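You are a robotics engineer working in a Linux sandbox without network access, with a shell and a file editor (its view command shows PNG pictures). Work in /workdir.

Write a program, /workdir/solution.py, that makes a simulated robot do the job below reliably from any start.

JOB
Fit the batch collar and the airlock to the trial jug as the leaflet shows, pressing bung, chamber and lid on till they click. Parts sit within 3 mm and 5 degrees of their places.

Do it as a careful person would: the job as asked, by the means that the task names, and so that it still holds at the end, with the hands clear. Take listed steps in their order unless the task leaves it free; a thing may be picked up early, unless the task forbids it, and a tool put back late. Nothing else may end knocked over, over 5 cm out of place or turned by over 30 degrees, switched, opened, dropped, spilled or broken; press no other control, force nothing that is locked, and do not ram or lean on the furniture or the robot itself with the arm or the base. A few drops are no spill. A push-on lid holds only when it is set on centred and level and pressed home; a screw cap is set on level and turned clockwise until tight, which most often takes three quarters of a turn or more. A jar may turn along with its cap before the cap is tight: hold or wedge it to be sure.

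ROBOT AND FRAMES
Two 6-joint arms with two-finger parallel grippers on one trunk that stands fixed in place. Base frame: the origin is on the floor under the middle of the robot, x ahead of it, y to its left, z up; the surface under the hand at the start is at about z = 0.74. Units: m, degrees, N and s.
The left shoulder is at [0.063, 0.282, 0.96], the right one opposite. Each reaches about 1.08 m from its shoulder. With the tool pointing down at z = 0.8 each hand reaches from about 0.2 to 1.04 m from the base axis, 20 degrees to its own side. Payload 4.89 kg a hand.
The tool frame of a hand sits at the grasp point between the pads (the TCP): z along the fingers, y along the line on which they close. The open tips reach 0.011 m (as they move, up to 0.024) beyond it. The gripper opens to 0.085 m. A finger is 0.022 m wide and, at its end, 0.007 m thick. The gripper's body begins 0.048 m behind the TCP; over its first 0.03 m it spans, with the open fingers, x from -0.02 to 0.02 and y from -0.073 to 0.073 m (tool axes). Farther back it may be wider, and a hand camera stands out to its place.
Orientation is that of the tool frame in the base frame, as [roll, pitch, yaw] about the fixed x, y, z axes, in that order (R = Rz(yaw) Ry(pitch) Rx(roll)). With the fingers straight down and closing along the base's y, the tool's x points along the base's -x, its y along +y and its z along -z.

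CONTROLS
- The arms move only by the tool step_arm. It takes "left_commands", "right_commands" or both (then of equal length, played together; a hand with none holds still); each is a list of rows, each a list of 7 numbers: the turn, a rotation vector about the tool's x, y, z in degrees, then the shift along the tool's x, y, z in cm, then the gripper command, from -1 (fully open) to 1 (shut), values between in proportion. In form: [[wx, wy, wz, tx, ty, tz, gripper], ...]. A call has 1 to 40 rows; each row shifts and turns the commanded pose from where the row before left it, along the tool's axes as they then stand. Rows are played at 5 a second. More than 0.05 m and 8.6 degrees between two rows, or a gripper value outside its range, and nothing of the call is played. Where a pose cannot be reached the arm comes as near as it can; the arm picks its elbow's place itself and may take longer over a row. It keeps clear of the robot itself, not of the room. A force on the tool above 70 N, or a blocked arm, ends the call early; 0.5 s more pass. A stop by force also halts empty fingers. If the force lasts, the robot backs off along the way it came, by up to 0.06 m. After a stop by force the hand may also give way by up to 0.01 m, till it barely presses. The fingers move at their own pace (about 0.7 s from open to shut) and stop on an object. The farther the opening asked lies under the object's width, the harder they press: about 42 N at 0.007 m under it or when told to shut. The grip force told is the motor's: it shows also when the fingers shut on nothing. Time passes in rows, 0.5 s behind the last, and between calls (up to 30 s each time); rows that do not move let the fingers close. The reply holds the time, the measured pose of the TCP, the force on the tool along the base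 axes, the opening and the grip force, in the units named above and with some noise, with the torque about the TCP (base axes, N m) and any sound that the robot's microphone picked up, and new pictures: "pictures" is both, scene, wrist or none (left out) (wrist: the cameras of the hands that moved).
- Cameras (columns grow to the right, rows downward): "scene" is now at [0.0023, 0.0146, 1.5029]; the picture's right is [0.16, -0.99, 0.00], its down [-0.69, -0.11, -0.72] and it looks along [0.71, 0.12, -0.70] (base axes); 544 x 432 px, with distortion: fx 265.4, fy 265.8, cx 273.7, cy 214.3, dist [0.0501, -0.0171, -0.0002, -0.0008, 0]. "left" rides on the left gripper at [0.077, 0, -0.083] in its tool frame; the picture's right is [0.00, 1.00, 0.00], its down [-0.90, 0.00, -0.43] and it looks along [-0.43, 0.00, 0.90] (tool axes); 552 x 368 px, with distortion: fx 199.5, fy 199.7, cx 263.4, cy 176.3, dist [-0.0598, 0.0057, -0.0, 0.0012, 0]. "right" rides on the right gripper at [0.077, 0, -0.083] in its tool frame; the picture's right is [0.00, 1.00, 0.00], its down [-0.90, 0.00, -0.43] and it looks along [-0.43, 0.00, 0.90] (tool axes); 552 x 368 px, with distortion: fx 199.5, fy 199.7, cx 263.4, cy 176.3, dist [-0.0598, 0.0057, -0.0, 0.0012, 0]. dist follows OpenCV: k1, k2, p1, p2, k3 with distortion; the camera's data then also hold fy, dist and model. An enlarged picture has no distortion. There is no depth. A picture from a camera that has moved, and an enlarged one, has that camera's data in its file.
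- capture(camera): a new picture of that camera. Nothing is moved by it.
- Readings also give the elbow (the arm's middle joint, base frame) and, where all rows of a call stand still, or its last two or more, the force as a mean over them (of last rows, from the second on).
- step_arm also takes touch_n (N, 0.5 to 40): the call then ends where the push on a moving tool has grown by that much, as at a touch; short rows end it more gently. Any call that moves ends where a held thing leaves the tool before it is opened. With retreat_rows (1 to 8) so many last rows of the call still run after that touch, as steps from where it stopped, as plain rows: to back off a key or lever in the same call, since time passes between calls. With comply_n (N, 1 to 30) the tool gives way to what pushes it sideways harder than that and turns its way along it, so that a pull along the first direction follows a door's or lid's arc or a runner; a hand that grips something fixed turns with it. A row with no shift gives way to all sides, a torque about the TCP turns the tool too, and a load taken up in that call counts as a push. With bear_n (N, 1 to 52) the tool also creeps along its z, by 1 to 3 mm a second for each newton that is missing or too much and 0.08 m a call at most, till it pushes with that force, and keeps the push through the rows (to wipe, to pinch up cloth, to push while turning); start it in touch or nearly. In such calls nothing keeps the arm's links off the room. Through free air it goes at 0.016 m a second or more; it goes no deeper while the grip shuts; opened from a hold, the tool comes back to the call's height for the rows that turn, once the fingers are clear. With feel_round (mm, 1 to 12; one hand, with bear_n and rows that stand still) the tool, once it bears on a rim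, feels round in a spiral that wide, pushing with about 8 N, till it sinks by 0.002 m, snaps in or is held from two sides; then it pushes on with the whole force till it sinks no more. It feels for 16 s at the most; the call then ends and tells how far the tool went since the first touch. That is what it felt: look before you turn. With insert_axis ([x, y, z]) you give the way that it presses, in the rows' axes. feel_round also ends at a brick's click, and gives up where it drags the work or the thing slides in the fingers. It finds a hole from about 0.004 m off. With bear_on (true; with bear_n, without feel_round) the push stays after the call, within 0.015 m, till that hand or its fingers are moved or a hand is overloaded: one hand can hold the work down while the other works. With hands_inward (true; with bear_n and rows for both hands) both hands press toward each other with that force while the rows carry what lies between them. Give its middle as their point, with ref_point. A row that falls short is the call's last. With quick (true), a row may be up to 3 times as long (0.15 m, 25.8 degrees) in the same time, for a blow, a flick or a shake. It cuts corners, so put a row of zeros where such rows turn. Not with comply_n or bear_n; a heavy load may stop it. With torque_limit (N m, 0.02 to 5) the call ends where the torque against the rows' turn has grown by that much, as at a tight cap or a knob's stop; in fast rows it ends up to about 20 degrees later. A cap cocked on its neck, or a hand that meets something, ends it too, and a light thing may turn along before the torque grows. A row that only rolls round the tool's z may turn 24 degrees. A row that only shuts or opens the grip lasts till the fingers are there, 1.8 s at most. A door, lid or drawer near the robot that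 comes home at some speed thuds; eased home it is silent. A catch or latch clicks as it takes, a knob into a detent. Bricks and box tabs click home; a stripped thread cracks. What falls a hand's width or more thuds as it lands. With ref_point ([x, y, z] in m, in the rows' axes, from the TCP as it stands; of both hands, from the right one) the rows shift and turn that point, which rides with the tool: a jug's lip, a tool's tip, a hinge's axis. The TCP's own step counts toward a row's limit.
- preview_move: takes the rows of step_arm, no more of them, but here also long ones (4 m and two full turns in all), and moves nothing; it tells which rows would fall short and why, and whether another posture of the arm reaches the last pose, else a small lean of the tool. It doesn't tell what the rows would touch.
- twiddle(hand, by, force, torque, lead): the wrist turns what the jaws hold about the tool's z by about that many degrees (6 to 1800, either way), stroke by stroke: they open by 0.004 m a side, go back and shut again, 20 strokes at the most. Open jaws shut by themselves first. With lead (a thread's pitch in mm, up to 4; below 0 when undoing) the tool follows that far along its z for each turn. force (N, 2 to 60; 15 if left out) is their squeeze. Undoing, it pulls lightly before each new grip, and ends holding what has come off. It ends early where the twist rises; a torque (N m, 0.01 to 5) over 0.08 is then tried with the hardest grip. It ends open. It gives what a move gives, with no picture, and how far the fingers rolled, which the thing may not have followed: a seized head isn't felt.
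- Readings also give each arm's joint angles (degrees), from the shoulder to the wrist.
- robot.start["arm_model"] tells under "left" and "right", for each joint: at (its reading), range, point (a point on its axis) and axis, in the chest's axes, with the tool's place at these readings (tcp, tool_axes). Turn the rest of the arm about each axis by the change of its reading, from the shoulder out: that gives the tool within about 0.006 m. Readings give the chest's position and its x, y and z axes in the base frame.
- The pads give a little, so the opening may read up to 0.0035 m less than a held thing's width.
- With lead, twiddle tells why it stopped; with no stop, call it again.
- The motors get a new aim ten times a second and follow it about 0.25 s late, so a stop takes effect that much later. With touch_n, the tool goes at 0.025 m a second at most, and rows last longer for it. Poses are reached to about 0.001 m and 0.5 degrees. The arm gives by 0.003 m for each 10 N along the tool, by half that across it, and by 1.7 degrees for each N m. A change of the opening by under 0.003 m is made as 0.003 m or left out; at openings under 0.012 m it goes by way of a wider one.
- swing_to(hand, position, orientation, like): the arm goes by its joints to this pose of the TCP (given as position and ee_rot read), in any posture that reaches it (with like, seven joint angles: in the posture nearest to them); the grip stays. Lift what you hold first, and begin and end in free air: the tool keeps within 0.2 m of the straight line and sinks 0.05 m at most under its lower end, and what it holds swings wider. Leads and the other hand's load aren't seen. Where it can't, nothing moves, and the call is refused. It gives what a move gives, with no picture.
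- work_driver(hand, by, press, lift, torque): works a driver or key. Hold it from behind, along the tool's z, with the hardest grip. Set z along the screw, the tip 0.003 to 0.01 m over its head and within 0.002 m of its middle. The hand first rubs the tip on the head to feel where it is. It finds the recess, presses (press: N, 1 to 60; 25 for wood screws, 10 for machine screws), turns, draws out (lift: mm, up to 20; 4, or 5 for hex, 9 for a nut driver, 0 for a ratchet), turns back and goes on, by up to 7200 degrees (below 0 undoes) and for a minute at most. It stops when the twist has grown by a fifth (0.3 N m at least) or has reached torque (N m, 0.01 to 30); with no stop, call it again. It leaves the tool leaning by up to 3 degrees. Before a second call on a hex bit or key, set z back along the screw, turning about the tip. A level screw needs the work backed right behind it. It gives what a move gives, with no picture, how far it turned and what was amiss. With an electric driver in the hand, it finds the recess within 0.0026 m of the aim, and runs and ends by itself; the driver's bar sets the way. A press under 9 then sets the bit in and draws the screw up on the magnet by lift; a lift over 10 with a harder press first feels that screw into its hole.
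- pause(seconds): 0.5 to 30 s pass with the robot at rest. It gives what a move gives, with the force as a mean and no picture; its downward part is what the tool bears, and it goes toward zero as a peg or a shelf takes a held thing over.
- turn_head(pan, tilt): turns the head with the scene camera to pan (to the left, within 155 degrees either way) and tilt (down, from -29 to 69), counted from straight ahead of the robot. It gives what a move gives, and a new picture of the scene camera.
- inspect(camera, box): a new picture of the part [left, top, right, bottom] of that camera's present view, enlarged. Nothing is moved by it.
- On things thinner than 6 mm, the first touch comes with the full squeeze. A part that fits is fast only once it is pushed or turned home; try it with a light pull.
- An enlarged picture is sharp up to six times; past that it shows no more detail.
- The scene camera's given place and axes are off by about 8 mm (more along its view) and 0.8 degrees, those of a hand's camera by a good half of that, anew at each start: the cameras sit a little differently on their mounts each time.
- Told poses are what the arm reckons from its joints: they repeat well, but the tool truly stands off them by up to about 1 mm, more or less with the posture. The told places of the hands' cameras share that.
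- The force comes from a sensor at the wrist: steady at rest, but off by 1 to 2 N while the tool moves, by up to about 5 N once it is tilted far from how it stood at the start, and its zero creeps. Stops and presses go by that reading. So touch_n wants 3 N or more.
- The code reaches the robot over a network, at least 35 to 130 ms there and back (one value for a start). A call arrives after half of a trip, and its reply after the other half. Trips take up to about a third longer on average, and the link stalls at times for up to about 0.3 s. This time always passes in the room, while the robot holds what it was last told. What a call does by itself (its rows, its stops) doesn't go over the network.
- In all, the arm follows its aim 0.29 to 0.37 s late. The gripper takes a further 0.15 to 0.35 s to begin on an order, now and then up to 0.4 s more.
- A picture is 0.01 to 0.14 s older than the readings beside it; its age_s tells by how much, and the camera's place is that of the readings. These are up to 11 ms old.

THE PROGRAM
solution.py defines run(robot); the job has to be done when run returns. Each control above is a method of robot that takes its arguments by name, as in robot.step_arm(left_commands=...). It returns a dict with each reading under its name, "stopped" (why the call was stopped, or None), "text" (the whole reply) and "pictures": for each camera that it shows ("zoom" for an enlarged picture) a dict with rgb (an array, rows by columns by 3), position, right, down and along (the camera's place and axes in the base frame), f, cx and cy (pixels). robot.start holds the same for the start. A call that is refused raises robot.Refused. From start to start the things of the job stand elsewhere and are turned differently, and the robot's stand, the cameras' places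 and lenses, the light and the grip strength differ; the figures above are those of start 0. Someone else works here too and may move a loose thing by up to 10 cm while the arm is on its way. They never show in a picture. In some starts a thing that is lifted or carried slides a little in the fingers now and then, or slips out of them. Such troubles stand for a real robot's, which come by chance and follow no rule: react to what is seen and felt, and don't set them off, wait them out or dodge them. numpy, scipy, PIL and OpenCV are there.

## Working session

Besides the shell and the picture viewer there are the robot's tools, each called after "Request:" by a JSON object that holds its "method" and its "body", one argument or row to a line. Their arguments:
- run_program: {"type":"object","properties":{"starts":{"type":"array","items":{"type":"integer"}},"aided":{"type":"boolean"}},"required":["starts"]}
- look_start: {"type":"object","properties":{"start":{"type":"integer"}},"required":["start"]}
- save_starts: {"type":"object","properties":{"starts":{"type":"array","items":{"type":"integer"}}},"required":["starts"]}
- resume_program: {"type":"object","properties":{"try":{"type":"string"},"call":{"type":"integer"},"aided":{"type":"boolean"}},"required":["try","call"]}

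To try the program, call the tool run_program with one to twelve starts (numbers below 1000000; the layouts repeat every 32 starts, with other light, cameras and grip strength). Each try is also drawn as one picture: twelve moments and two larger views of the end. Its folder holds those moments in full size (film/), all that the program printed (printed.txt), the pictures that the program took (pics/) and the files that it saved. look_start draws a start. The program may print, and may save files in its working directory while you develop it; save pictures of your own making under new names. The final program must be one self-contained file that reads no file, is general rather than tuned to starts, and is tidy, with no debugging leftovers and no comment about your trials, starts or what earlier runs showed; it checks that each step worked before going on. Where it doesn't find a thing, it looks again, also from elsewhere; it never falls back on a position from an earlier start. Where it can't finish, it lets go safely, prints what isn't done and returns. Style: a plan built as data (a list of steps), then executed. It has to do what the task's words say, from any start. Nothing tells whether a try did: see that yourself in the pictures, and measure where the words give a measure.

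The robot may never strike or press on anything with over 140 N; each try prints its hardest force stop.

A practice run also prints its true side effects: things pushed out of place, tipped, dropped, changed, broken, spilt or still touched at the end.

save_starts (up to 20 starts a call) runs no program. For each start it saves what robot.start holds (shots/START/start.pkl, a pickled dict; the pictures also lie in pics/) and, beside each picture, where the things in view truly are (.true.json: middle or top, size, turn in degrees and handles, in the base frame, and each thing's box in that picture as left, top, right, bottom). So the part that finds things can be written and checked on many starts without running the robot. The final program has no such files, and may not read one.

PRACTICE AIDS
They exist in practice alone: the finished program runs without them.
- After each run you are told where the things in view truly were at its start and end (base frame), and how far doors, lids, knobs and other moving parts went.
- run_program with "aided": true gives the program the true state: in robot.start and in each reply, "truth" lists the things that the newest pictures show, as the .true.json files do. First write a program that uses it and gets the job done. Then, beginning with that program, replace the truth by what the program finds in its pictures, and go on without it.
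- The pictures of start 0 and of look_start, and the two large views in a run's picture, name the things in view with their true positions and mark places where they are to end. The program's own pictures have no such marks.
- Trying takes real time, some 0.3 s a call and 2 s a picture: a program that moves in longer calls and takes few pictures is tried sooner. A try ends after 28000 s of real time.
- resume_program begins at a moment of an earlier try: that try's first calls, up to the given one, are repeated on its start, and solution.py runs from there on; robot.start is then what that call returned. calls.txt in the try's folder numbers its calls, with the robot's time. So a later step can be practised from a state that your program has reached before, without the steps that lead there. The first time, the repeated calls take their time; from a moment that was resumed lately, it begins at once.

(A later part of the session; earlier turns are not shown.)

```bash
cd /workdir && cat src/03* src/04*
```

```text
# ---------------------------------------------------------------- measuring

def pad_cloud(side, opening):
    """The corners of a finger's rubber pad, in the tool frame."""
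    tip, arc = tip_reach(opening), np.linspace(0, np.pi / 2, 7)
    corner = np.column_stack([PAD_WIDTH / 2 - PAD_CORNER * (1 - np.cos(arc)),
                              tip - PAD_CORNER * (1 - np.sin(arc))])
    half = np.vstack([corner, [PAD_WIDTH / 2, tip - PAD_LENGTH]])
    face = np.vstack([half, half * [-1, 1]])
    return np.vstack([np.insert(face, 1, side * (opening / 2 + depth), axis=1)
                      for depth in (0, PAD_RUBBER)])


def calibrate(picture, table_tint):
    """Where a hand's camera truly sits in the tool frame, by a picture of the open fingers."""
    view = View(CAMERA_MOUNT, picture, table_tint)
    finger = (0.5 * ramp(view.red, 0.1, 0.3) - np.minimum(view.light, 4.9)).astype(np.float32)
    pads = [pad_cloud(side, FULL_OPENING) for side in (-1, 1)]

    def pad_edges(pad):
        edges = outline(view, [pad], 2.5)
        return edges.only(edges.points[:, 2] > pad[:, 2].min() + 0.004)

    def pixels_at(points, offset):
        return Camera(corrected(CAMERA_MOUNT, offset), picture, view.size).project(points)

    shifts = np.stack(np.meshgrid(*[np.arange(-50, 51, 2.0)] * 2), -1).reshape(-1, 1, 2)
    points, targets = [], []
    for pad in pads:
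        edges = pad_edges(pad)
        pixels = view.project(edges.points) + shifts
        fall = sample(finger, pixels - 3 * edges.normals) - sample(finger, pixels + 3 * edges.normals)
        points.append(edges.points)
        targets.append(pixels[np.clip(fall, -0.5, 0.5).mean(1).argmax()])
    points, targets = np.vstack(points), np.vstack(targets)
    rough = least_squares(lambda v: (pixels_at(points, np.r_[v, 0, 0, 0]) - targets).ravel(),
                          np.zeros(3), x_scale=0.001).x
    rough = np.r_[rough, 0, 0, 0]

    def model(values):
        view.pose = corrected(CAMERA_MOUNT, rough + values)
        edges = Edges.joined([pad_edges(pad) for pad in pads])
        return edges, lambda v: pixels_at(edges.points, rough + v)

    values, quality = fit_edges(view, [finger], model, np.array([0.003] * 3 + [0.008] * 3), 8)
    return corrected(CAMERA_MOUNT, rough + values), quality


def filled(likeness):
    return np.maximum(likeness, ndimage.binary_fill_holes(likeness > 0.5)).astype(np.float32)


def lying_axes(part):
    dip = np.radians(-6.9 if part is BUNG else 0)
    return [np.cos(dip) * heading(yaw) - np.sin(dip) * UP for yaw in range(0, 360, 15)]


def resting_axes(part):
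    """The ways a part may rest on the table that differ in their outline."""
    lying = lying_axes(part)
    return {CHAMBER: lying + [-UP], BUNG: [UP, -UP] + lying}.get(part, [UP] + lying[:12])


def locate(view, part, near, reach, axes):
    """The place of a part that rests within reach of a point, near one of these axes, or None."""
    inside, scale = filled(view.likeness(part)), view.scale(near)
    shrink = int(np.clip(scale / 1200, 1, 4))

    def matched(place, span):
        mask = silhouette(view, part.clouds(place), shrink)
        shift, contrast = best_shift(inside, mask, 0.004 * scale, span * scale, shrink)
        return contrast, Place(place.foot + level_shift(view, part.middle(place), shift), place.axis)

    rough = sorted((matched(part.resting(near, axis), reach) for axis in axes),
                   key=lambda match: -match[0])
    best, best_quality = None, 0.68
    for contrast, place in rough[:4]:
        if contrast < max(0.3, rough[0][0] - 0.15):
            break
        place = matched(place, 0.005)[1]
        swing = 8 if abs(place.axis[2]) < 0.5 else 0.1
        place, quality = fit_place(view, [inside], lambda p: outline(view, part.clouds(p)), place,
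                                   part.middle(place), np.eye(3),
                                   [0.004, 0.004, 0.0007, 0.3, 0.3, swing], 0.004)
        if quality > best_quality:
            best, best_quality = place, quality
    return best


def fill_line(view, place):
    return Edges.joined([circle(view, place, CHAMBER.radius, FILL_LINE + side * 0.0004, upward=-side, near=0.35)
                         for side in (-1, 1)])


def measure_held(view, tool, opening, part, place):
    """The place of a part that the fingers hold near the given one, and how plainly it shows."""
    closing, squash = tool.axes[:, 1], BUNG_SQUASH * (part is BUNG and opening < 0.031)
    pads = [tool.point(pad_cloud(side, opening)) for side in (-1, 1)]

    def edges_of(place):
        def squashed(points):
            return points - squash * np.outer((points - place.foot) @ closing, closing)

        sides = outline(view, [squashed(cloud) for cloud in part.clouds(place)]).clear_of(view, pads, 3)
        if part is CHAMBER:
            mark = fill_line(view, place)
        else:
            mark = circle(view, place, part.face, part.height, 1)
            sides = sides.only((sides.points - place.foot) @ place.axis < part.height - 0.002)
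        return Edges.joined([sides, Edges(squashed(mark.points), mark.normals, 1)])

    if part is CHAMBER:
        milky = np.median(view.pale[silhouette(view, part.clouds(place)) > 0])
        inside = [-2 * np.abs(view.pale - milky), 2 * view.pale]
    else:
        inside = [filled(view.likeness(part)), view.pale]
    pivot = place.point(np.clip((tool.point([0, 0, 0.012]) - place.foot) @ place.axis, 0, part.height))
    found = seek_place(view, inside, edges_of, place, pivot, tool.axes, [0.014, 0, 0.014, 22])
    return fit_place(view, inside, edges_of, found, pivot, tool.axes,
                     [0.002, 0.0007, 0.002, 0.3, 3, 0.3], 0.0015)


def marks(view, thing, place):
    """The edges by which a thing of the jug's stack is known from above."""
    if thing is JUG:
        rim = outline(view, FLANGE.clouds(place))
        rim = rim.only((rim.points - place.foot) @ sideways(view, place) > -0.006)
        return Edges.joined([rim, circle(view, place, NECK_RADIUS, FLANGE.height, -1, near=0.2)])
    if thing is BUNG:
        return Edges.joined([circle(view, place, BUNG_FACE, BUNG.height, 1),
                             circle(view, place, BUNG_HOLE, BUNG.height, -1)])
    if thing is CHAMBER:
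        return Edges.joined([circle(view, place, CHAMBER.radius, CHAMBER.height, 1),
                             circle(view, place, CHAMBER_BORE, CHAMBER.height, -1), fill_line(view, place)])
    if thing is BELL:
        return circle(view, place, BELL.radius - 0.0003, BELL.height - 0.0003, 1)
    return outline(view, thing.clouds(place))


def measure_stacked(view, thing, place, reach, screens=()):
    """The place of an upright thing within reach of the given one, and how plainly it shows."""
    def edges_of(place):
        return marks(view, thing, place).clear_of(view, screens, 5)

    if thing in (JUG, CHAMBER):
        inside = 2 * view.pale
    else:
        inside = view.likeness(thing) * (view.light - 3 if thing is BUNG else 1)
    inside, pivot = [inside], place.point(thing.height)
    place = seek_place(view, inside, edges_of, place, pivot, np.eye(3), [reach, reach, 0, 0])
    return fit_place(view, inside, edges_of, place, pivot, np.eye(3),
                     [0.002, 0.002, 0.0006, 0.3, 0.3, 0.01], 0.0012)


# ---------------------------------------------------------------- the bench

BENCH_LOW, BENCH_HIGH = np.array([0.15, -0.65, TABLE]), np.array([1.25, 0.9, TABLE + 0.27])
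CELL = 0.01


def read_at(view, image, points):
    """The values of an image where these points show; zero for points out of view."""
    pixels = view.project(points)
    seen = view.shows(pixels)
    columns, rows = np.round(pixels[seen]).astype(int).T
    values = np.zeros(seen.shape, np.float32)
    values[seen] = image[rows, columns]
    return values


CELLS = lattice(BENCH_LOW, BENCH_HIGH, CELL)


def carve(solid, view):
    """Clear the cells that a view sees bare table through."""
    bare = cv2.distanceTransform(view.table().astype(np.uint8), cv2.DIST_L2, 3)
    points = CELLS[solid]
    depth = np.maximum((points - view.pose.at) @ view.pose.axes[:, 2], 0.02)
    solid[solid] = read_at(view, bare, points) < 0.7 + 0.004 * view.focal[0] / depth


def table_top(solid):
    patches, _ = ndimage.label(ndimage.binary_opening(~solid[..., 0], iterations=2))
    if not patches.any():
        raise Setback("the table was not seen")
    largest = patches == np.bincount(patches[patches > 0]).argmax()
    top = np.zeros(largest.shape, np.uint8)
    corners = cv2.boxPoints(cv2.minAreaRect(cv2.findNonZero(largest.astype(np.uint8))))
    return cv2.fillConvexPoly(top, np.round(corners).astype(np.int32), 1) > 0


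def leaflet_stands(solid, top):
    """The cells that the leaflets' stands fill, and those that they keep from view."""
    def measures(points, yaw):
        return -points @ heading(yaw)[:2], np.abs(points @ heading(yaw + 90)[:2]) - LEAFLET_WIDTH / 2

    offsets, yaws = lattice([-0.3, -0.3], [0.3, 0.3], CELL), np.arange(-30, 31, 1.5)
    contrast = []
    for yaw in yaws:
        depth, beyond = measures(offsets, yaw)
        outside = np.maximum(-depth, beyond) - 0.006
        core = ramp(outside, 0.005, -0.005) * (outside > -0.03) * (depth < 0.12)
        rim = ramp(outside, -0.005, 0.005) * (outside < 0.025) * (depth < 0.12)
        contrast.append(cv2.filter2D((solid[..., 0] & top).astype(np.float32), -1,
                                     core / core.sum() - rim / rim.sum(), borderType=cv2.BORDER_CONSTANT))
    contrast, stands, screened = np.array(contrast), np.zeros_like(solid), np.zeros_like(solid)
    while contrast.max() > 0.6:
        best, row, column = np.unravel_index(contrast.argmax(), contrast.shape)
        depth, beyond = measures(CELLS[:, :, 0, :2] - CELLS[row, column, 0, :2], yaws[best])
        screened[(depth > -0.02) & (beyond < 0.03)] = True
        roof = np.max([np.interp(depth + slack, LEAFLET_DEPTHS, LEAFLET_HEIGHTS, -1, -1)
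                       for slack in (-0.005, 0, 0.005)], 0)
        stands |= (CELLS[..., 2] - TABLE < roof[..., None] + 0.003) & (beyond < 0.004)[..., None]
        contrast[:, beyond < 0.15] = 0
    return stands, screened


def sightings(views, thing, top, jug=None):
    """Where on the table the views agree on a patch of a thing's colour and size, best first."""
    step = CELL / 2
    spots = lattice(BENCH_LOW[:2], BENCH_HIGH[:2], step)
    heights = (0.02, 0.07, 0.12) if thing is JUG else (min(thing.height / 2, thing.radius),)
    votes = np.zeros(spots.shape[:2], np.float32)
    for view in views:
        likeness = view.likeness(thing).astype(np.float32)
        if thing is JUG:
            likeness = cv2.morphologyEx(likeness, cv2.MORPH_CLOSE, np.ones((7, 7)))
        else:
            likeness = filled(likeness * small_patches(view, likeness, thing))
        votes += np.min([read_at(view, likeness, np.insert(spots, 2, TABLE + h, axis=2))
                         for h in heights], 0) / len(views)
    offsets = lattice([-0.08, -0.08], [0.08, 0.08], step)
    half_length = 0.022 if thing is CHAMBER else 0
    contrast = np.zeros_like(votes)
    for yaw in range(0, 180, 15 if thing is CHAMBER else 180):
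        way = heading(yaw)[:2]
        along = np.clip(offsets @ way, -half_length, half_length)
        beyond = np.linalg.norm(offsets - along[..., None] * way, axis=-1) - thing.radius
        core, rim = beyond < -0.002, (beyond > 0.005) & (beyond < 0.018)
        contrast = np.maximum(contrast, cv2.filter2D(votes, -1, core / core.sum() - rim / rim.sum()))
    contrast *= np.kron(top, np.ones((2, 2)))[:votes.shape[0], :votes.shape[1]]
    if jug is not None:
        gap = np.linalg.norm(spots - jug[:2], axis=-1)
        contrast *= (gap > JUG.radius) * (1 - 0.6 * ramp(gap, 0.35, 0.5))
    found = []
    while len(found) < 3 and contrast.max() > 0.07:
        best = spots[np.unravel_index(contrast.argmax(), contrast.shape)]
        found.append(np.array([*best, TABLE + heights[0]], float))
        contrast[np.linalg.norm(spots - best, axis=-1) < 0.05] = 0
    return found


def small_patches(view, likeness, thing):
    """The patches of a colour that stand against the table and are about that thing's size."""
    count, labels, stats, _ = cv2.connectedComponentsWithStats((likeness > 0.4).astype(np.uint8))
    grown = cv2.dilate(labels.astype(np.uint16), np.ones((9, 9)))
    rim = (labels == 0) & (grown > 0)
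    on_table = (np.bincount(grown[rim], view.table()[rim], count)
                / np.maximum(np.bincount(grown[rim], minlength=count), 1))
    area = (2 * thing.radius * max(thing.height, 2 * thing.radius)
            * (view.focal[0] / (view.pose.at[2] - TABLE)) ** 2)
    keep = (on_table > 0.15) & (stats[:, 4] > 0.1 * area) & (stats[:, 4] < 3 * area)
    keep[0] = False
    return cv2.dilate(keep[labels].astype(np.uint8), np.ones((3, 3)))


def gap_to(thing, place, points):
    """How far these points lie outside a round thing, taken as a stack of cones."""
    height = (points - place.foot) @ place.axis
    out = np.linalg.norm(points - place.foot - height[..., None] * place.axis, axis=-1)
    gaps = []
    for piece in thing.pieces:
        for (r0, h0), (r1, h1) in zip(piece, piece[1:]):
            if h1 - h0 > 0.002:
                side = (out - np.interp(height, (h0, h1), (r0, r1))) * (h1 - h0) / np.hypot(h1 - h0, r1 - r0)
                end = np.maximum(h0 - height, height - h1)
                gaps.append(np.hypot(np.maximum(side, 0), np.maximum(end, 0))
                            + np.minimum(np.maximum(side, end), 0))
    return np.min(gaps, 0)


class Bench:
    """What is known of the table: its extent, the fixed clutter, and the job's things."""

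    def __init__(self):
        self.places, self.leads, self.fitted, self.tried = {}, {}, [], []
        self.top = self.solid = self.stands = None
        self.stale = True
        self.gaps = np.zeros(CELLS.shape[:3])

    def chart(self, views, loose):
        """Take in a survey: the clutter, the jug, and leads to where each loose part is."""
        solid = np.ones(CELLS.shape[:3], bool)
        for view in views:
            carve(solid, view)
        top = table_top(solid)
        jugs = sightings(views, JUG, top)
        if not jugs:
            raise Setback("the jug was not seen")
        self.stands, screened = leaflet_stands(solid, top)
        self.top, self.solid = top, solid & ~screened
        for part in loose:
            self.leads[part] = sightings(views, part, self.top, jugs[0])
            self.places.pop(part, None)
        self.note(JUG, JUG.resting(jugs[0], UP))
        self.stale = False

    def put(self, thing, place):
        """Record a thing's place; the parts that sit on the jug go along with it."""
        if thing is JUG and JUG in self.places:
            for part in self.fitted:
                self.places[part] = Place(self.places[part].foot + place.foot - self.places[JUG].foot, UP)
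        self.places[thing] = place

    def note(self, thing, place):
        """Record a thing found in the survey, and keep as clutter whatever else stands there."""
        self.put(thing, place)
        level = CELLS[:, :, 0].copy()
        level[..., 2] = min(thing.middle(place)[2], TABLE + 0.05)
        self.solid[gap_to(thing, place, level) < (0.028 if thing is JUG else 0.013)] = False
        footprint = self.solid[..., 0] & ndimage.binary_erosion(self.top, iterations=3)
        footprint = ndimage.binary_opening(footprint, np.ones((2, 2)))
        clutter = self.solid & ndimage.binary_dilation(footprint, iterations=2)[..., None]
        clutter[..., 0] &= footprint
        # What lies by the edge shows against the floor, which would make it seem tall.
        clutter[..., 6:] &= ndimage.binary_erosion(self.top, iterations=9)[..., None]
        for level in range(1, clutter.shape[2]):
            clutter[..., level] &= ndimage.binary_dilation(clutter[..., level - 1])
        self.gaps = ndimage.distance_transform_edt(~(clutter | self.stands)) * CELL - CELL / 4

    def gap(self, points, skip=()):
        """How far these points are from all that stands on the table."""
        near = np.clip(points, BENCH_LOW, BENCH_HIGH)
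        cells = np.moveaxis((near - BENCH_LOW) / CELL, -1, 0)
        gaps = np.hypot(ndimage.map_coordinates(self.gaps, cells, order=1, mode="nearest"),
                        np.linalg.norm(points - near, axis=-1))
        for thing, place in self.places.items():
            if thing not in skip:
                gaps = np.minimum(gaps, gap_to(thing, place, points))
        return gaps

    def free_spots(self, room, skip=()):
        """Points of the table top with so much room round them."""
        inner = ndimage.distance_transform_edt(np.pad(self.top, 1))[1:-1, 1:-1] * CELL > room
        spots = CELLS[::3, ::3, 0][inner[::3, ::3]].astype(float)
        return spots[self.gap(spots + 0.01 * UP, skip) > room]
```

```bash
cd /workdir && cat src/05* src/06*
```

```text
# ---------------------------------------------------------------- the arms

UPPER_ARM, FOREARM, WRIST_SIDE, WRIST_LINK, WRIST_TO_TCP = 0.425, 0.392, 0.134, 0.1, 0.242
JOINT_LOW = np.radians([-100, -60, 14, -60, 22, -171])
JOINT_HIGH = np.radians([100, 105, 152, 262, 158, 171])
JOINT_LEVERS = np.array([0.7, 0.7, 0.5, 0.3, 0.3, 0.2])


def inward(hand):
    return 1 if hand == "right" else -1


def shoulder(hand):
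    return np.array([0.06, -0.42 * inward(hand), 0.96])


def joints_for(hand, pose):
    """The joint angles, elbow up, for one pose or an array of poses; NaN out of reach."""
    sign, along, side = inward(hand), pose.axes[..., 2], pose.axes[..., 0]
    wrist = pose.at - WRIST_TO_TCP * along - shoulder(hand)
    with np.errstate(invalid="ignore"):
        swing = (np.arctan2(wrist[..., 1], wrist[..., 0])
                 - sign * np.arcsin(WRIST_SIDE / np.linalg.norm(wrist[..., :2], axis=-1)))
        out = np.stack([np.cos(swing), np.sin(swing), 0 * swing], -1)
        normal = np.cross(UP, out)
        link = unit(np.cross(along, normal))
        far, high = dot(wrist - WRIST_LINK * link, out), (wrist - WRIST_LINK * link)[..., 2]
        elbow = np.arccos((far ** 2 + high ** 2 - UPPER_ARM ** 2 - FOREARM ** 2)
                          / (2 * UPPER_ARM * FOREARM))
        lean = np.arctan2(far, high) - np.arctan2(FOREARM * np.sin(elbow),
                                                  UPPER_ARM + FOREARM * np.cos(elbow))
        pitch = (lean + elbow + np.arctan2(link[..., 2], dot(link, out)) + 1.35) % (2 * np.pi) - 1.35
        roll = sign * np.arctan2(dot(np.cross(side, link), along), -dot(link, side))
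        return np.stack([sign * swing, lean, elbow, pitch, np.arccos(sign * dot(along, normal)), roll], -1)


def within_limits(joints, margin=0.0):
    return ((joints > JOINT_LOW + margin) & (joints < JOINT_HIGH - margin)).all(-1)


def forward(hand, joints):
    """The tool's pose at these joint angles, and the arm as balls: centres and radii."""
    sign = inward(hand)
    swing, lean, bend, pitch, yaw, roll = np.moveaxis(np.asarray(joints)[..., None], -2, 0)
    out = np.concatenate([np.cos(swing), sign * np.sin(swing), 0 * swing], -1)
    normal = np.cross(UP, out)
    inner = sign * normal
    elbow = shoulder(hand) + UPPER_ARM * (np.sin(lean) * out + np.cos(lean) * UP)
    forearm = FOREARM * (np.sin(lean + bend) * out + np.cos(lean + bend) * UP)
    link = np.cos(lean + bend - pitch) * out - np.sin(lean + bend - pitch) * UP
    knee = elbow + forearm + WRIST_SIDE * inner
    wrist = knee + WRIST_LINK * link
    along = np.cos(yaw) * inner - np.sin(yaw) * np.cross(link, normal)
    side = -np.cos(roll) * link - sign * np.sin(roll) * np.cross(along, link)
    pose = Pose(wrist + WRIST_TO_TCP * along, np.stack([side, np.cross(along, side), along], -1))
    balls = [(shoulder(hand) + k * (elbow - shoulder(hand)) + 0.138 * inner, radius)
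             for k, radius in ((0.5, 0.056), (0.62, 0.056), (0.74, 0.056), (0.89, 0.081), (1, 0.082))]
    balls += [(elbow + k * inner, 0.07) for k in (0.025, 0.08)]
    balls += [(elbow + k * forearm + 0.007 * inner, radius)
              for k, radius in zip(np.linspace(0.1, 1, 11), [0.06, 0.052] + [0.045] * 9)]
    balls += [(knee - k * inner, 0.042) for k in (0.045, 0.09, 0.15)]
    balls += [(knee + k * link, 0.042) for k in (-0.012, 0.025, 0.065)]
    balls += [(wrist + k * along, 0.042) for k in (-0.018, 0.02, 0.06, 0.095, 0.125)]
    return pose, np.stack([centre for centre, _ in balls], -2), np.array([r for _, r in balls])


def hand_balls(opening):
    """The gripper and its camera as rows of x, y, z, radius in the tool frame; finger ends last."""
    tip, half = tip_reach(opening), opening / 2
    balls = [(0, 0, -0.095, 0.038), (0.077, 0, -0.093, 0.026), (0.045, 0, -0.105, 0.025)]
    for side in (-1, 1):
        balls += [(0, side * 0.02, -0.068, 0.022), (0, side * 0.049, -0.079, 0.018),
                  (0, side * (half / 2 + 0.032), tip / 2 - 0.063, 0.017),
                  (0, side * (half + 0.016), tip - 0.049, 0.016)]
    for side in (-1, 1):
        balls += [(0, side * (half + 0.008), tip - 0.031, 0.012)]
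        balls += [(x, side * (half + y), tip - back, radius) for x in (-0.005, 0.005)
                  for y, back, radius in ((0.005, 0.017, 0.007), (0.003, 0.005, 0.006))]
    return np.array(balls)


WRIST_BALLS, FINGER_ENDS = 5, 10


@dataclass
class Space:
    """The room that one arm has: among the bench's things and beside the other arm."""
    hand: str
    bench: Bench
    other_joints: np.ndarray
    opening: float
    load: np.ndarray = field(default_factory=lambda: np.zeros((0, 4)))
    skip: tuple = ()

    def balls(self, hand, joints, local):
        pose, centres, radii = forward(hand, joints)
        tool = pose.at[..., None, :] + local[:, :3] @ np.swapaxes(pose.axes, -1, -2)
        return np.concatenate([centres, tool], -2), np.concatenate([radii, local[:, 3]])

    def clearance(self, joints, low=False):
        """The least gap at each posture; low lets the finger ends and the load near the table."""
        joints = np.atleast_2d(joints)
        gaps = np.full(len(joints), -1.0)
        valid = within_limits(joints, -0.05)
        if not valid.any():
            return gaps
        centres, radii = self.balls(self.hand, joints[valid],
                                    np.vstack([hand_balls(self.opening), self.load]))
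        above = centres[..., 2] - TABLE - radii
        if low:
            above[:, -FINGER_ENDS - len(self.load):] = 1
        others, sizes = self.balls(other(self.hand), self.other_joints, hand_balls(FULL_OPENING))
        others, sizes = others[::2], sizes[::2]
        apart = np.sqrt(np.maximum(dot(centres, centres)[..., None] + dot(others, others)
                                   - 2 * centres @ others.T, 0))
        gaps[valid] = np.min([self.bench.gap(centres, self.skip) - radii, above,
                              (apart - sizes).min(-1) - radii - 0.03], (0, 2))
        return gaps

    def raised(self, joints):
        """A posture, and others with the tool lifted and drawn back from it."""
        pose = forward(self.hand, joints)[0]
        back = unit((shoulder(self.hand) - pose.at) * [1, 1, 0])
        spots = np.array([pose.at + up * UP + draw * back for up in (0.04, 0.1, 0.2, 0.3, 0.4)
                          for draw in (0, 0.07, 0.2) if pose.at[2] + up < 1.28] or [pose.at])
        lifted = joints_for(self.hand, Pose(spots, np.broadcast_to(pose.axes, (len(spots), 3, 3))))
        lifted = lifted[within_limits(lifted) & (np.abs(lifted - joints) < 2).all(-1)]
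        return [joints, *lifted]

    def route(self, start, goal):
        """The shortest chain of postures to the goal that keeps well clear, or None."""
        ends = np.array([start, goal])
        tips, room = forward(self.hand, ends)[0].at, np.maximum(self.clearance(ends), -0.03)
        room -= np.clip(room / 2, 0, 0.004)
        high = joints_for(self.hand, Pose(shoulder(self.hand) + [0.5, 0.15 * inward(self.hand), 0.27],
                                          pointing(0, 0)))
        high[5] = (start[5] + goal[5]) / 2
        chains = [[start, a, *over, b, goal] for a in self.raised(start) for b in self.raised(goal)
                  for over in ([], [high])]
        chains.sort(key=lambda chain: sum(map(stride, chain, chain[1:])))
        spare = {}

        def clear(a, b, margin):
            key = a.tobytes() + b.tobytes()
            if key not in spare:
                joints = np.linspace(a, b, 2 + int(stride(a, b) / 0.02))
                away = np.linalg.norm(forward(self.hand, joints)[0].at[:, None] - tips, axis=-1)
                spare[key] = self.clearance(joints), (room + 0.2 * away).min(1)
            gaps, near_ends = spare[key]
            return (gaps > np.minimum(margin, near_ends) - 0.004).all()

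        for margin in (0.04, 0.02, 0.008):
            for chain in chains:
                if all(clear(a, b, margin) for a, b in zip(chain, chain[1:])):
                    return [b for a, b in zip(chain, chain[1:]) if stride(a, b) > 0]
        return None


def stride(a, b):
    """About how far the arm travels between two postures."""
    return np.linalg.norm((b - a) * JOINT_LEVERS, axis=-1)


# ---------------------------------------------------------------- the robot

class Dropped(Setback):
    """The hand has lost what it held."""


@dataclass
class Load:
    """A part in a hand, with its place in the tool frame and the pose at which it was taken."""
    part: Shape
    place: Place
    taken_at: Pose

    def balls(self):
        radius = self.part.radius
        heights = np.linspace(0, 1, 2 + int(self.part.height / radius)) * (self.part.height - radius) + radius / 2
        return np.array([[*self.place.point(h), radius] for h in heights])


class Rig:
    """The robot's controls, in terms of poses and views."""

    def __init__(self, robot, bench):
        self.robot, self.bench, self.reading = robot, bench, robot.start
        self.asked = dict.fromkeys(HANDS, FULL_OPENING)
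        self.mounts = dict.fromkeys(HANDS, CAMERA_MOUNT)
        self.mount_quality = dict.fromkeys(HANDS, 0.4)
        self.tints = dict.fromkeys(HANDS)
        self.loads = dict.fromkeys(HANDS)
        self.lenses = {hand: robot.start["pictures"][hand] for hand in HANDS}
        self.clicks = 0

    def pose(self, hand):
        axes = Rotation.from_euler("xyz", self.reading[hand + "_ee_rot"], degrees=True).as_matrix()
        return Pose(np.array(self.reading[hand + "_position"]), axes)

    def joints(self, hand):
        return np.radians(self.reading[hand + "_joint angles"])[[0, 1, 3, 4, 5, 6]]

    def force(self, hand):
        return np.array(self.reading[hand + "_contact_force"])

    def opening(self, hand):
        return self.reading[hand + "_opening"]

    def space(self, hand, **changes):
        load = self.loads[hand]
        space = Space(hand, self.bench, self.joints(other(hand)), self.opening(hand))
        return replace(space, **({"load": load.balls()} if load else {}) | changes)

    def holder(self):
        return next((hand for hand in HANDS if self.loads[hand]), None)

    def rows(self, hand, poses):
        grip = float(np.clip(1 - 2 * self.asked[hand] / 0.085, -1, 1))
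        rows = []
        for a, b in zip([self.pose(hand), *poses], poses):
            twist = Rotation.from_matrix(a.axes.T @ b.axes).as_rotvec(degrees=True)
            rows.append([*twist.tolist(), *(100 * (b.at - a.at) @ a.axes).tolist(), grip])
        return rows

    def play(self, paths, **options):
        """Lead the hands through their lists of poses; tells whether a touch ended it."""
        count = max(map(len, paths.values()))
        rows = {hand: self.rows(hand, poses + poses[-1:] * (count - len(poses)))
                for hand, poses in paths.items()}
        for first in range(0, count, 40):
            self.reading = self.robot.step_arm(
                **{hand + "_commands": rows[hand][first:first + 40] for hand in rows}, **options)
            self.clicks += any(line.startswith("heard") and ("snap" in line or "click" in line)
                               for line in self.reading["text"].splitlines())
            for hand in paths:
                self.check_load(hand)
            if self.reading["stopped"]:
                if "feel_round" in options or "as much as was asked" in self.reading["text"]:
                    return True
                self.bench.stale = True
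                self.bench.tried += [poses[-1] for poses in paths.values()]
                raise Setback(f"a move was stopped ({self.reading['stopped']})")
        return False

    def check_load(self, hand):
        load = self.loads[hand]
        if load and (self.reading[hand + "_grip_force"] < 4 or self.opening(hand) < 0.003):
            self.loads[hand], self.bench.stale = None, True
            raise Dropped(f"the {load.part.name} is not between the fingers")

    def line(self, hand, goal, pace):
        start = self.pose(hand)
        twist = Rotation.from_matrix(goal.axes @ start.axes.T).as_rotvec()
        count = int(max(np.linalg.norm(goal.at - start.at) / pace, np.linalg.norm(twist) / 0.12)) + 1
        return [Pose(start.at + k * (goal.at - start.at), turn(k * twist) @ start.axes)
                for k in np.arange(1, count + 1) / count]

    def glide(self, hand, goal, pace=0.015, rest=1, **options):
        """Move in a straight line, then stand still for rest rows."""
        return self.play({hand: self.line(hand, goal, pace) + [goal] * rest}, **options)

    def nudge(self, hand, by, **options):
        return self.glide(hand, self.pose(hand).shifted(by), **options)

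    def sweep(self, hand, chain):
        """The tool's poses as the joints go through a chain of postures."""
        poses, pace = [], 0.03 if self.loads[hand] else 0.04
        for a, b in zip([self.joints(hand), *chain], chain):
            fine = forward(hand, np.linspace(a, b, 21))[0]
            twists = Rotation.from_matrix(fine.axes[:-1] @ np.swapaxes(fine.axes[1:], 1, 2)).magnitude()
            count = int(20 * max(np.linalg.norm(np.diff(fine.at, axis=0), axis=1).max() / pace,
                                 twists.max() / 0.13, np.abs(b - a).max() / 20 / 0.15)) + 1
            poses += [forward(hand, joints)[0] for joints in [*np.linspace(a, b, count + 1)[1:], b]]
        return poses

    def travel(self, hand, goal, skip=()):
        """Take a hand to a pose by a way that keeps the whole arm clear."""
        joints = joints_for(hand, goal)
        if stride(self.joints(hand), joints) < 0.01:
            return
        chain = self.space(hand, skip=skip).route(self.joints(hand), joints) if within_limits(joints, -0.05) else None
        if chain:
            self.play({hand: self.sweep(hand, chain)})
        if (not chain or np.linalg.norm(self.pose(hand).at - goal.at) > 0.01
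                or "leant on" in self.reading["text"]):
            self.bench.tried.append(goal)
            raise Setback(f"the {hand} hand found no clear way")

    def grip(self, hand, opening):
        if opening != self.asked[hand]:
            self.asked[hand] = opening
            self.play({hand: [self.pose(hand)] * 2})

    def camera(self, hand, pose):
        return Camera(pose.carrying(self.mounts[hand]), self.lenses[hand], self.lenses[hand]["rgb"].shape[1::-1])

    def view(self, hand, picture):
        """A hand camera's picture, with the arms in it marked as hiding the bench."""
        view = View(self.pose(hand).carrying(self.mounts[hand]), picture, self.tints[hand])
        for arm in HANDS:
            _, centres, radii = forward(arm, self.joints(arm))
            view.hide(*(balls[:-WRIST_BALLS if arm == hand else None] for balls in (centres, radii + 0.01)))
        return view

    def enlarge(self, hand, points):
        """An enlarged picture of the part of a hand camera's view that holds these points."""
        camera = self.camera(hand, self.pose(hand))
        pixels, size = camera.project(points), np.array(camera.size)
        half = np.clip((np.ptp(pixels, axis=0) / size).max() / 2, 1 / 12, 0.49) * size
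        middle = np.clip((pixels.min(0) + pixels.max(0)) / 2, half, size - half)
        box = np.round([*(middle - half), *(middle + half)]).astype(int).tolist()
        return self.robot.inspect(camera=hand, box=box)["pictures"]["zoom"]

    def look(self, hand, points):
        return self.view(hand, self.enlarge(hand, points))


def other(hand):
    return HANDS[hand == "left"]


def around(centre, radius):
    return centre + radius * np.vstack([np.eye(3), -np.eye(3)])
```

```bash
cd /workdir && cat src/07*
```

```text
# ---------------------------------------------------------------- grasps

@dataclass(frozen=True)
class Step:
    """One part to fit.

    base: what takes it; mouth, seat: the heights over the table where its lower end meets that, and ends;
    holds: how far up it may be gripped; leans: the angles that serve between the fingers and
    its axis, best first; finish: how it goes home.
    """
    part: Shape
    base: Shape
    mouth: float
    seat: float
    holds: tuple
    leans: tuple
    finish: str


@dataclass
class Grasp:
    """A way to take a part: the hand and its pose, and where the part is laid down, if it is."""
    hand: str
    pose: Pose
    hold: float
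    lean: float
    cost: float
    laying: Pose = None


APPROACH = 0.045
HOVER = 0.02
SPARE_OPENING = 0.016
PARKED = {hand: Pose(np.array([0.48, -0.42 * inward(hand), 1.2]), pointing(0, 0)) for hand in HANDS}


def grip_axes(axis, closing, lean):
    """Tool axes for closing across an axis, the fingers leant off it by so many degrees."""
    lean = np.radians(lean)[..., None]
    along = -np.cos(lean) * axis + np.sin(lean) * np.cross(closing, axis)
    return np.stack([np.cross(closing, along), np.broadcast_to(closing, along.shape), along], -1)


def closings(axis):
    """The directions, level or nearly so, in which fingers can close across an axis."""
    if abs(axis[2]) > 0.8:
        ways = np.array([heading(yaw) for yaw in range(0, 360, 12)])
        return unit(ways - np.outer(ways @ axis, axis))
    level = unit(np.cross(UP, axis))
    return np.array([side * turn(axis * np.radians(roll)) @ level for side in (1, -1)
                     for roll in (0, 8, -8, 16, -16, 24, -24, 32, -32, 40, -40)])


def way_out(axes):
    """The steepest way up that keeps to the plane of the pads."""
    return unit(UP - axes[..., 2:, 1] * axes[..., 1])


def grip_poses(part, place, hold, axes):
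    """Tool poses with the pads on a resting part and clear of the table, and the length gripped."""
    width = part.width(hold)
    tip, rise = tip_reach(width), axes[..., 2, :]
    at = place.point(hold) - (tip - (0.01 if part is CHAMBER else 0.006)) * axes[..., 2]
    lowest = (at[..., 2] + (tip - PAD_CORNER) * rise[..., 2]
              - (PAD_WIDTH / 2 - PAD_CORNER) * np.abs(rise[..., 0])
              - PAD_CORNER * np.hypot(rise[..., 0], rise[..., 2])
              - ((width + SPARE_OPENING) / 2 + 0.007) * np.abs(rise[..., 1]))
    out = way_out(axes)
    at = at + np.maximum(0, TABLE + 0.0025 - lowest)[..., None] * out / out[..., 2:]
    heights = np.arange(max(hold - 0.018, 0), min(hold + 0.018, part.height), 0.001)
    line = (place.point(heights[:, None]) - at[..., None, :]) @ axes
    gripped = (np.abs(line[..., 0]) < PAD_WIDTH / 2 - 0.002) & (line[..., 2] < tip - 0.002)
    return Pose(at, axes), 0.001 * gripped.sum(-1)


def hand_gap(poses, balls, thing, place):
    """How far the hand's balls are from a thing at each pose."""
    centres = poses.at[..., None, :] + balls[:, :3] @ np.swapaxes(poses.axes, -1, -2)
    return (gap_to(thing, place, centres) - balls[:, 3]).min(-1)


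def strain(space, poses, lift, cost, least):
    """Adds to each pose's cost how awkward it and its lift are; infinite if they are not clear."""
    low, high = (joints_for(space.hand, poses.shifted(by)) for by in (0, lift))
    valid = (np.isfinite(cost) & within_limits(low) & within_limits(high)
             & (np.abs(low - high) < 1).all(-1))
    total = np.full(cost.shape, np.inf)
    for tried in space.bench.tried:
        cost = cost + 3 * ramp(np.linalg.norm(poses.at - tried.at, axis=-1)
                               + 0.15 * np.linalg.norm(poses.axes - tried.axes, axis=(-2, -1)), 0.2, 0.05)
    if valid.any():
        low, high = low[valid], high[valid]
        gap = np.minimum(space.clearance(low, low=True), space.clearance(high, low=True))
        bend = np.minimum(low[:, 2], high[:, 2])
        edge = np.minimum(low - JOINT_LOW, JOINT_HIGH - low)[:, 3:].min(1)
        total[valid] = cost[valid] + np.where(
            gap < least, np.inf, 2 * ramp(gap, least + 0.04, least) ** 2
            + 5 * ramp(gap, least + 0.012, least) ** 2 + 2 * ramp(bend, 0.7, 0.24) ** 2
            + ramp(edge, 0.4, 0) ** 2 + 0.1 * np.abs(low[:, 5]))
    return total


def working_space(bench, hand, part, opening):
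    return Space(hand, bench, joints_for(other(hand), PARKED[other(hand)]), opening, skip=(part,))


def release_height(step, held):
    """How high a held part's lower end is when the fingers let it go."""
    if step.finish != "drop":
        return step.seat
    corners = np.array([[x, 0, tip_reach(2 * step.part.radius)] for x in (-PAD_WIDTH / 2, PAD_WIDTH / 2)])
    return max(step.seat, step.mouth + 0.003 - ((corners - held.foot) @ held.axis).min())


def setting(bench, hand, step, held):
    """The least awkward tool axes that set a held part upright on the jug, and their cost."""
    axes = grip_axes(UP, closings(UP), np.degrees(np.arctan2(-held.axis[0], -held.axis[2])))
    axes = axes @ turn_onto(held.axis, UP @ axes[0])
    height = release_height(step, held)
    poses = Pose(bench.places[JUG].point(height) - axes @ held.foot, axes)
    space = working_space(bench, hand, step.part, 2 * step.part.radius + SPARE_OPENING)
    space.skip += (JUG, *bench.fitted)
    gap = np.min([hand_gap(poses, hand_balls(space.opening)[:-FINGER_ENDS], thing, bench.places[thing])
                  for thing in (JUG, *bench.fitted)], 0)
    cost = strain(space, poses, (step.mouth + HOVER + 0.01 - height) * UP,
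                  np.where(gap < 0.002, np.inf, 0), 0.005)
    return axes[cost.argmin()], cost.min()


def takings(bench, hand, part, place, hold, leans):
    """For each lean that allows one, the least awkward grasp on a resting part."""
    axes = grip_axes(place.axis, closings(place.axis), np.array(leans, float)[:, None])
    poses, gripped = grip_poses(part, place, hold, axes)
    space = working_space(bench, hand, part, part.width(hold) + SPARE_OPENING)
    able = ((axes[..., 2, 2] < -0.4) & (gripped > 0.0035)
            & (hand_gap(poses, hand_balls(space.opening), part, place) > -0.001))
    cost = 2 * ramp(gripped, 0.009, 0.003) + 3 * np.abs(axes[..., 2, 1])
    cost = strain(space, poses, APPROACH * way_out(axes), np.where(able, cost, np.inf), -0.003)
    return [Grasp(hand, Pose(poses.at[row, best], axes[row, best]), hold, leans[row], cost[row, best])
            for row, best in enumerate(cost.argmin(1)) if np.isfinite(cost[row, best])]


def direct_grasps(bench, step, place):
    """The grasps that serve both to take the part and to set it on the jug, best first."""
    grasps = [grasp for hand in HANDS for hold in step.holds
              for grasp in takings(bench, hand, step.part, place, hold, step.leans)]
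    for grasp in grasps:
        grasp.cost += 0.2 * step.leans.index(grasp.lean) + 0.2 * step.holds.index(grasp.hold)
    grasps = sorted(grasps, key=lambda grasp: grasp.cost)[:10]
    for grasp in grasps:
        grasp.cost += setting(bench, grasp.hand, step, place.within(grasp.pose))[1]
    return sorted((g for g in grasps if np.isfinite(g.cost)), key=lambda grasp: grasp.cost)


def detours(bench, step, place, upright):
    """The grasps that serve to lay the part down where or as it can be taken better, best first."""
    part = step.part
    holds = step.holds + ((STEM_HOLD,) if part is CHAMBER else (part.height / 2,))
    if upright:
        rests, leans = [UP], range(-65, 46, 10)
    else:
        rests, leans = lying_axes(part)[::2], [*range(-155, -44, 10), *range(25, 136, 10)]
    grasps = sorted((grasp for hand in HANDS for hold in holds
                     for grasp in takings(bench, hand, part, place, hold, leans)),
                    key=lambda grasp: grasp.cost)[:6]
    spots = bench.free_spots(0.045 + part.height / 2, skip=(part,))
    room = np.minimum(bench.gap(spots + 0.1 * UP, (part,)), 0.15)
    away = np.linalg.norm(spots[:, :2] - [0.7, bench.places[JUG].foot[1]], axis=1)
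    found = []
    for spot in spots[np.argsort(0.3 * away - room)][:40:5]:
        for new in (part.resting(spot, axis) for axis in rests):
            ways = [replace(grasp, cost=grasp.cost + laid.cost, laying=laid.pose) for grasp in grasps
                    for laid in takings(bench, grasp.hand, part, new, grasp.hold, [grasp.lean])]
            for after in direct_grasps(bench, step, new)[:1] if ways else []:
                found += [replace(way, cost=way.cost + after.cost) for way in ways]
        if found and min(way.cost for way in found) < grasps[0].cost + 2.5:
            break
    return sorted(found, key=lambda way: way.cost)


def best_grasp(bench, step):
    """The best way to take a part where it rests, by a detour if need be; or None."""
    place = bench.places[step.part]
    grasps = direct_grasps(bench, step, place)
    for upright in (False,) if step.part is CHAMBER else (True, False):
        if min((grasp.cost for grasp in grasps), default=np.inf) > (4 if upright or step.part is CHAMBER else 8):
            grasps += [replace(way, cost=way.cost + 1) for way in detours(bench, step, place, upright)]
    return min(grasps, key=lambda grasp: grasp.cost, default=None)
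```

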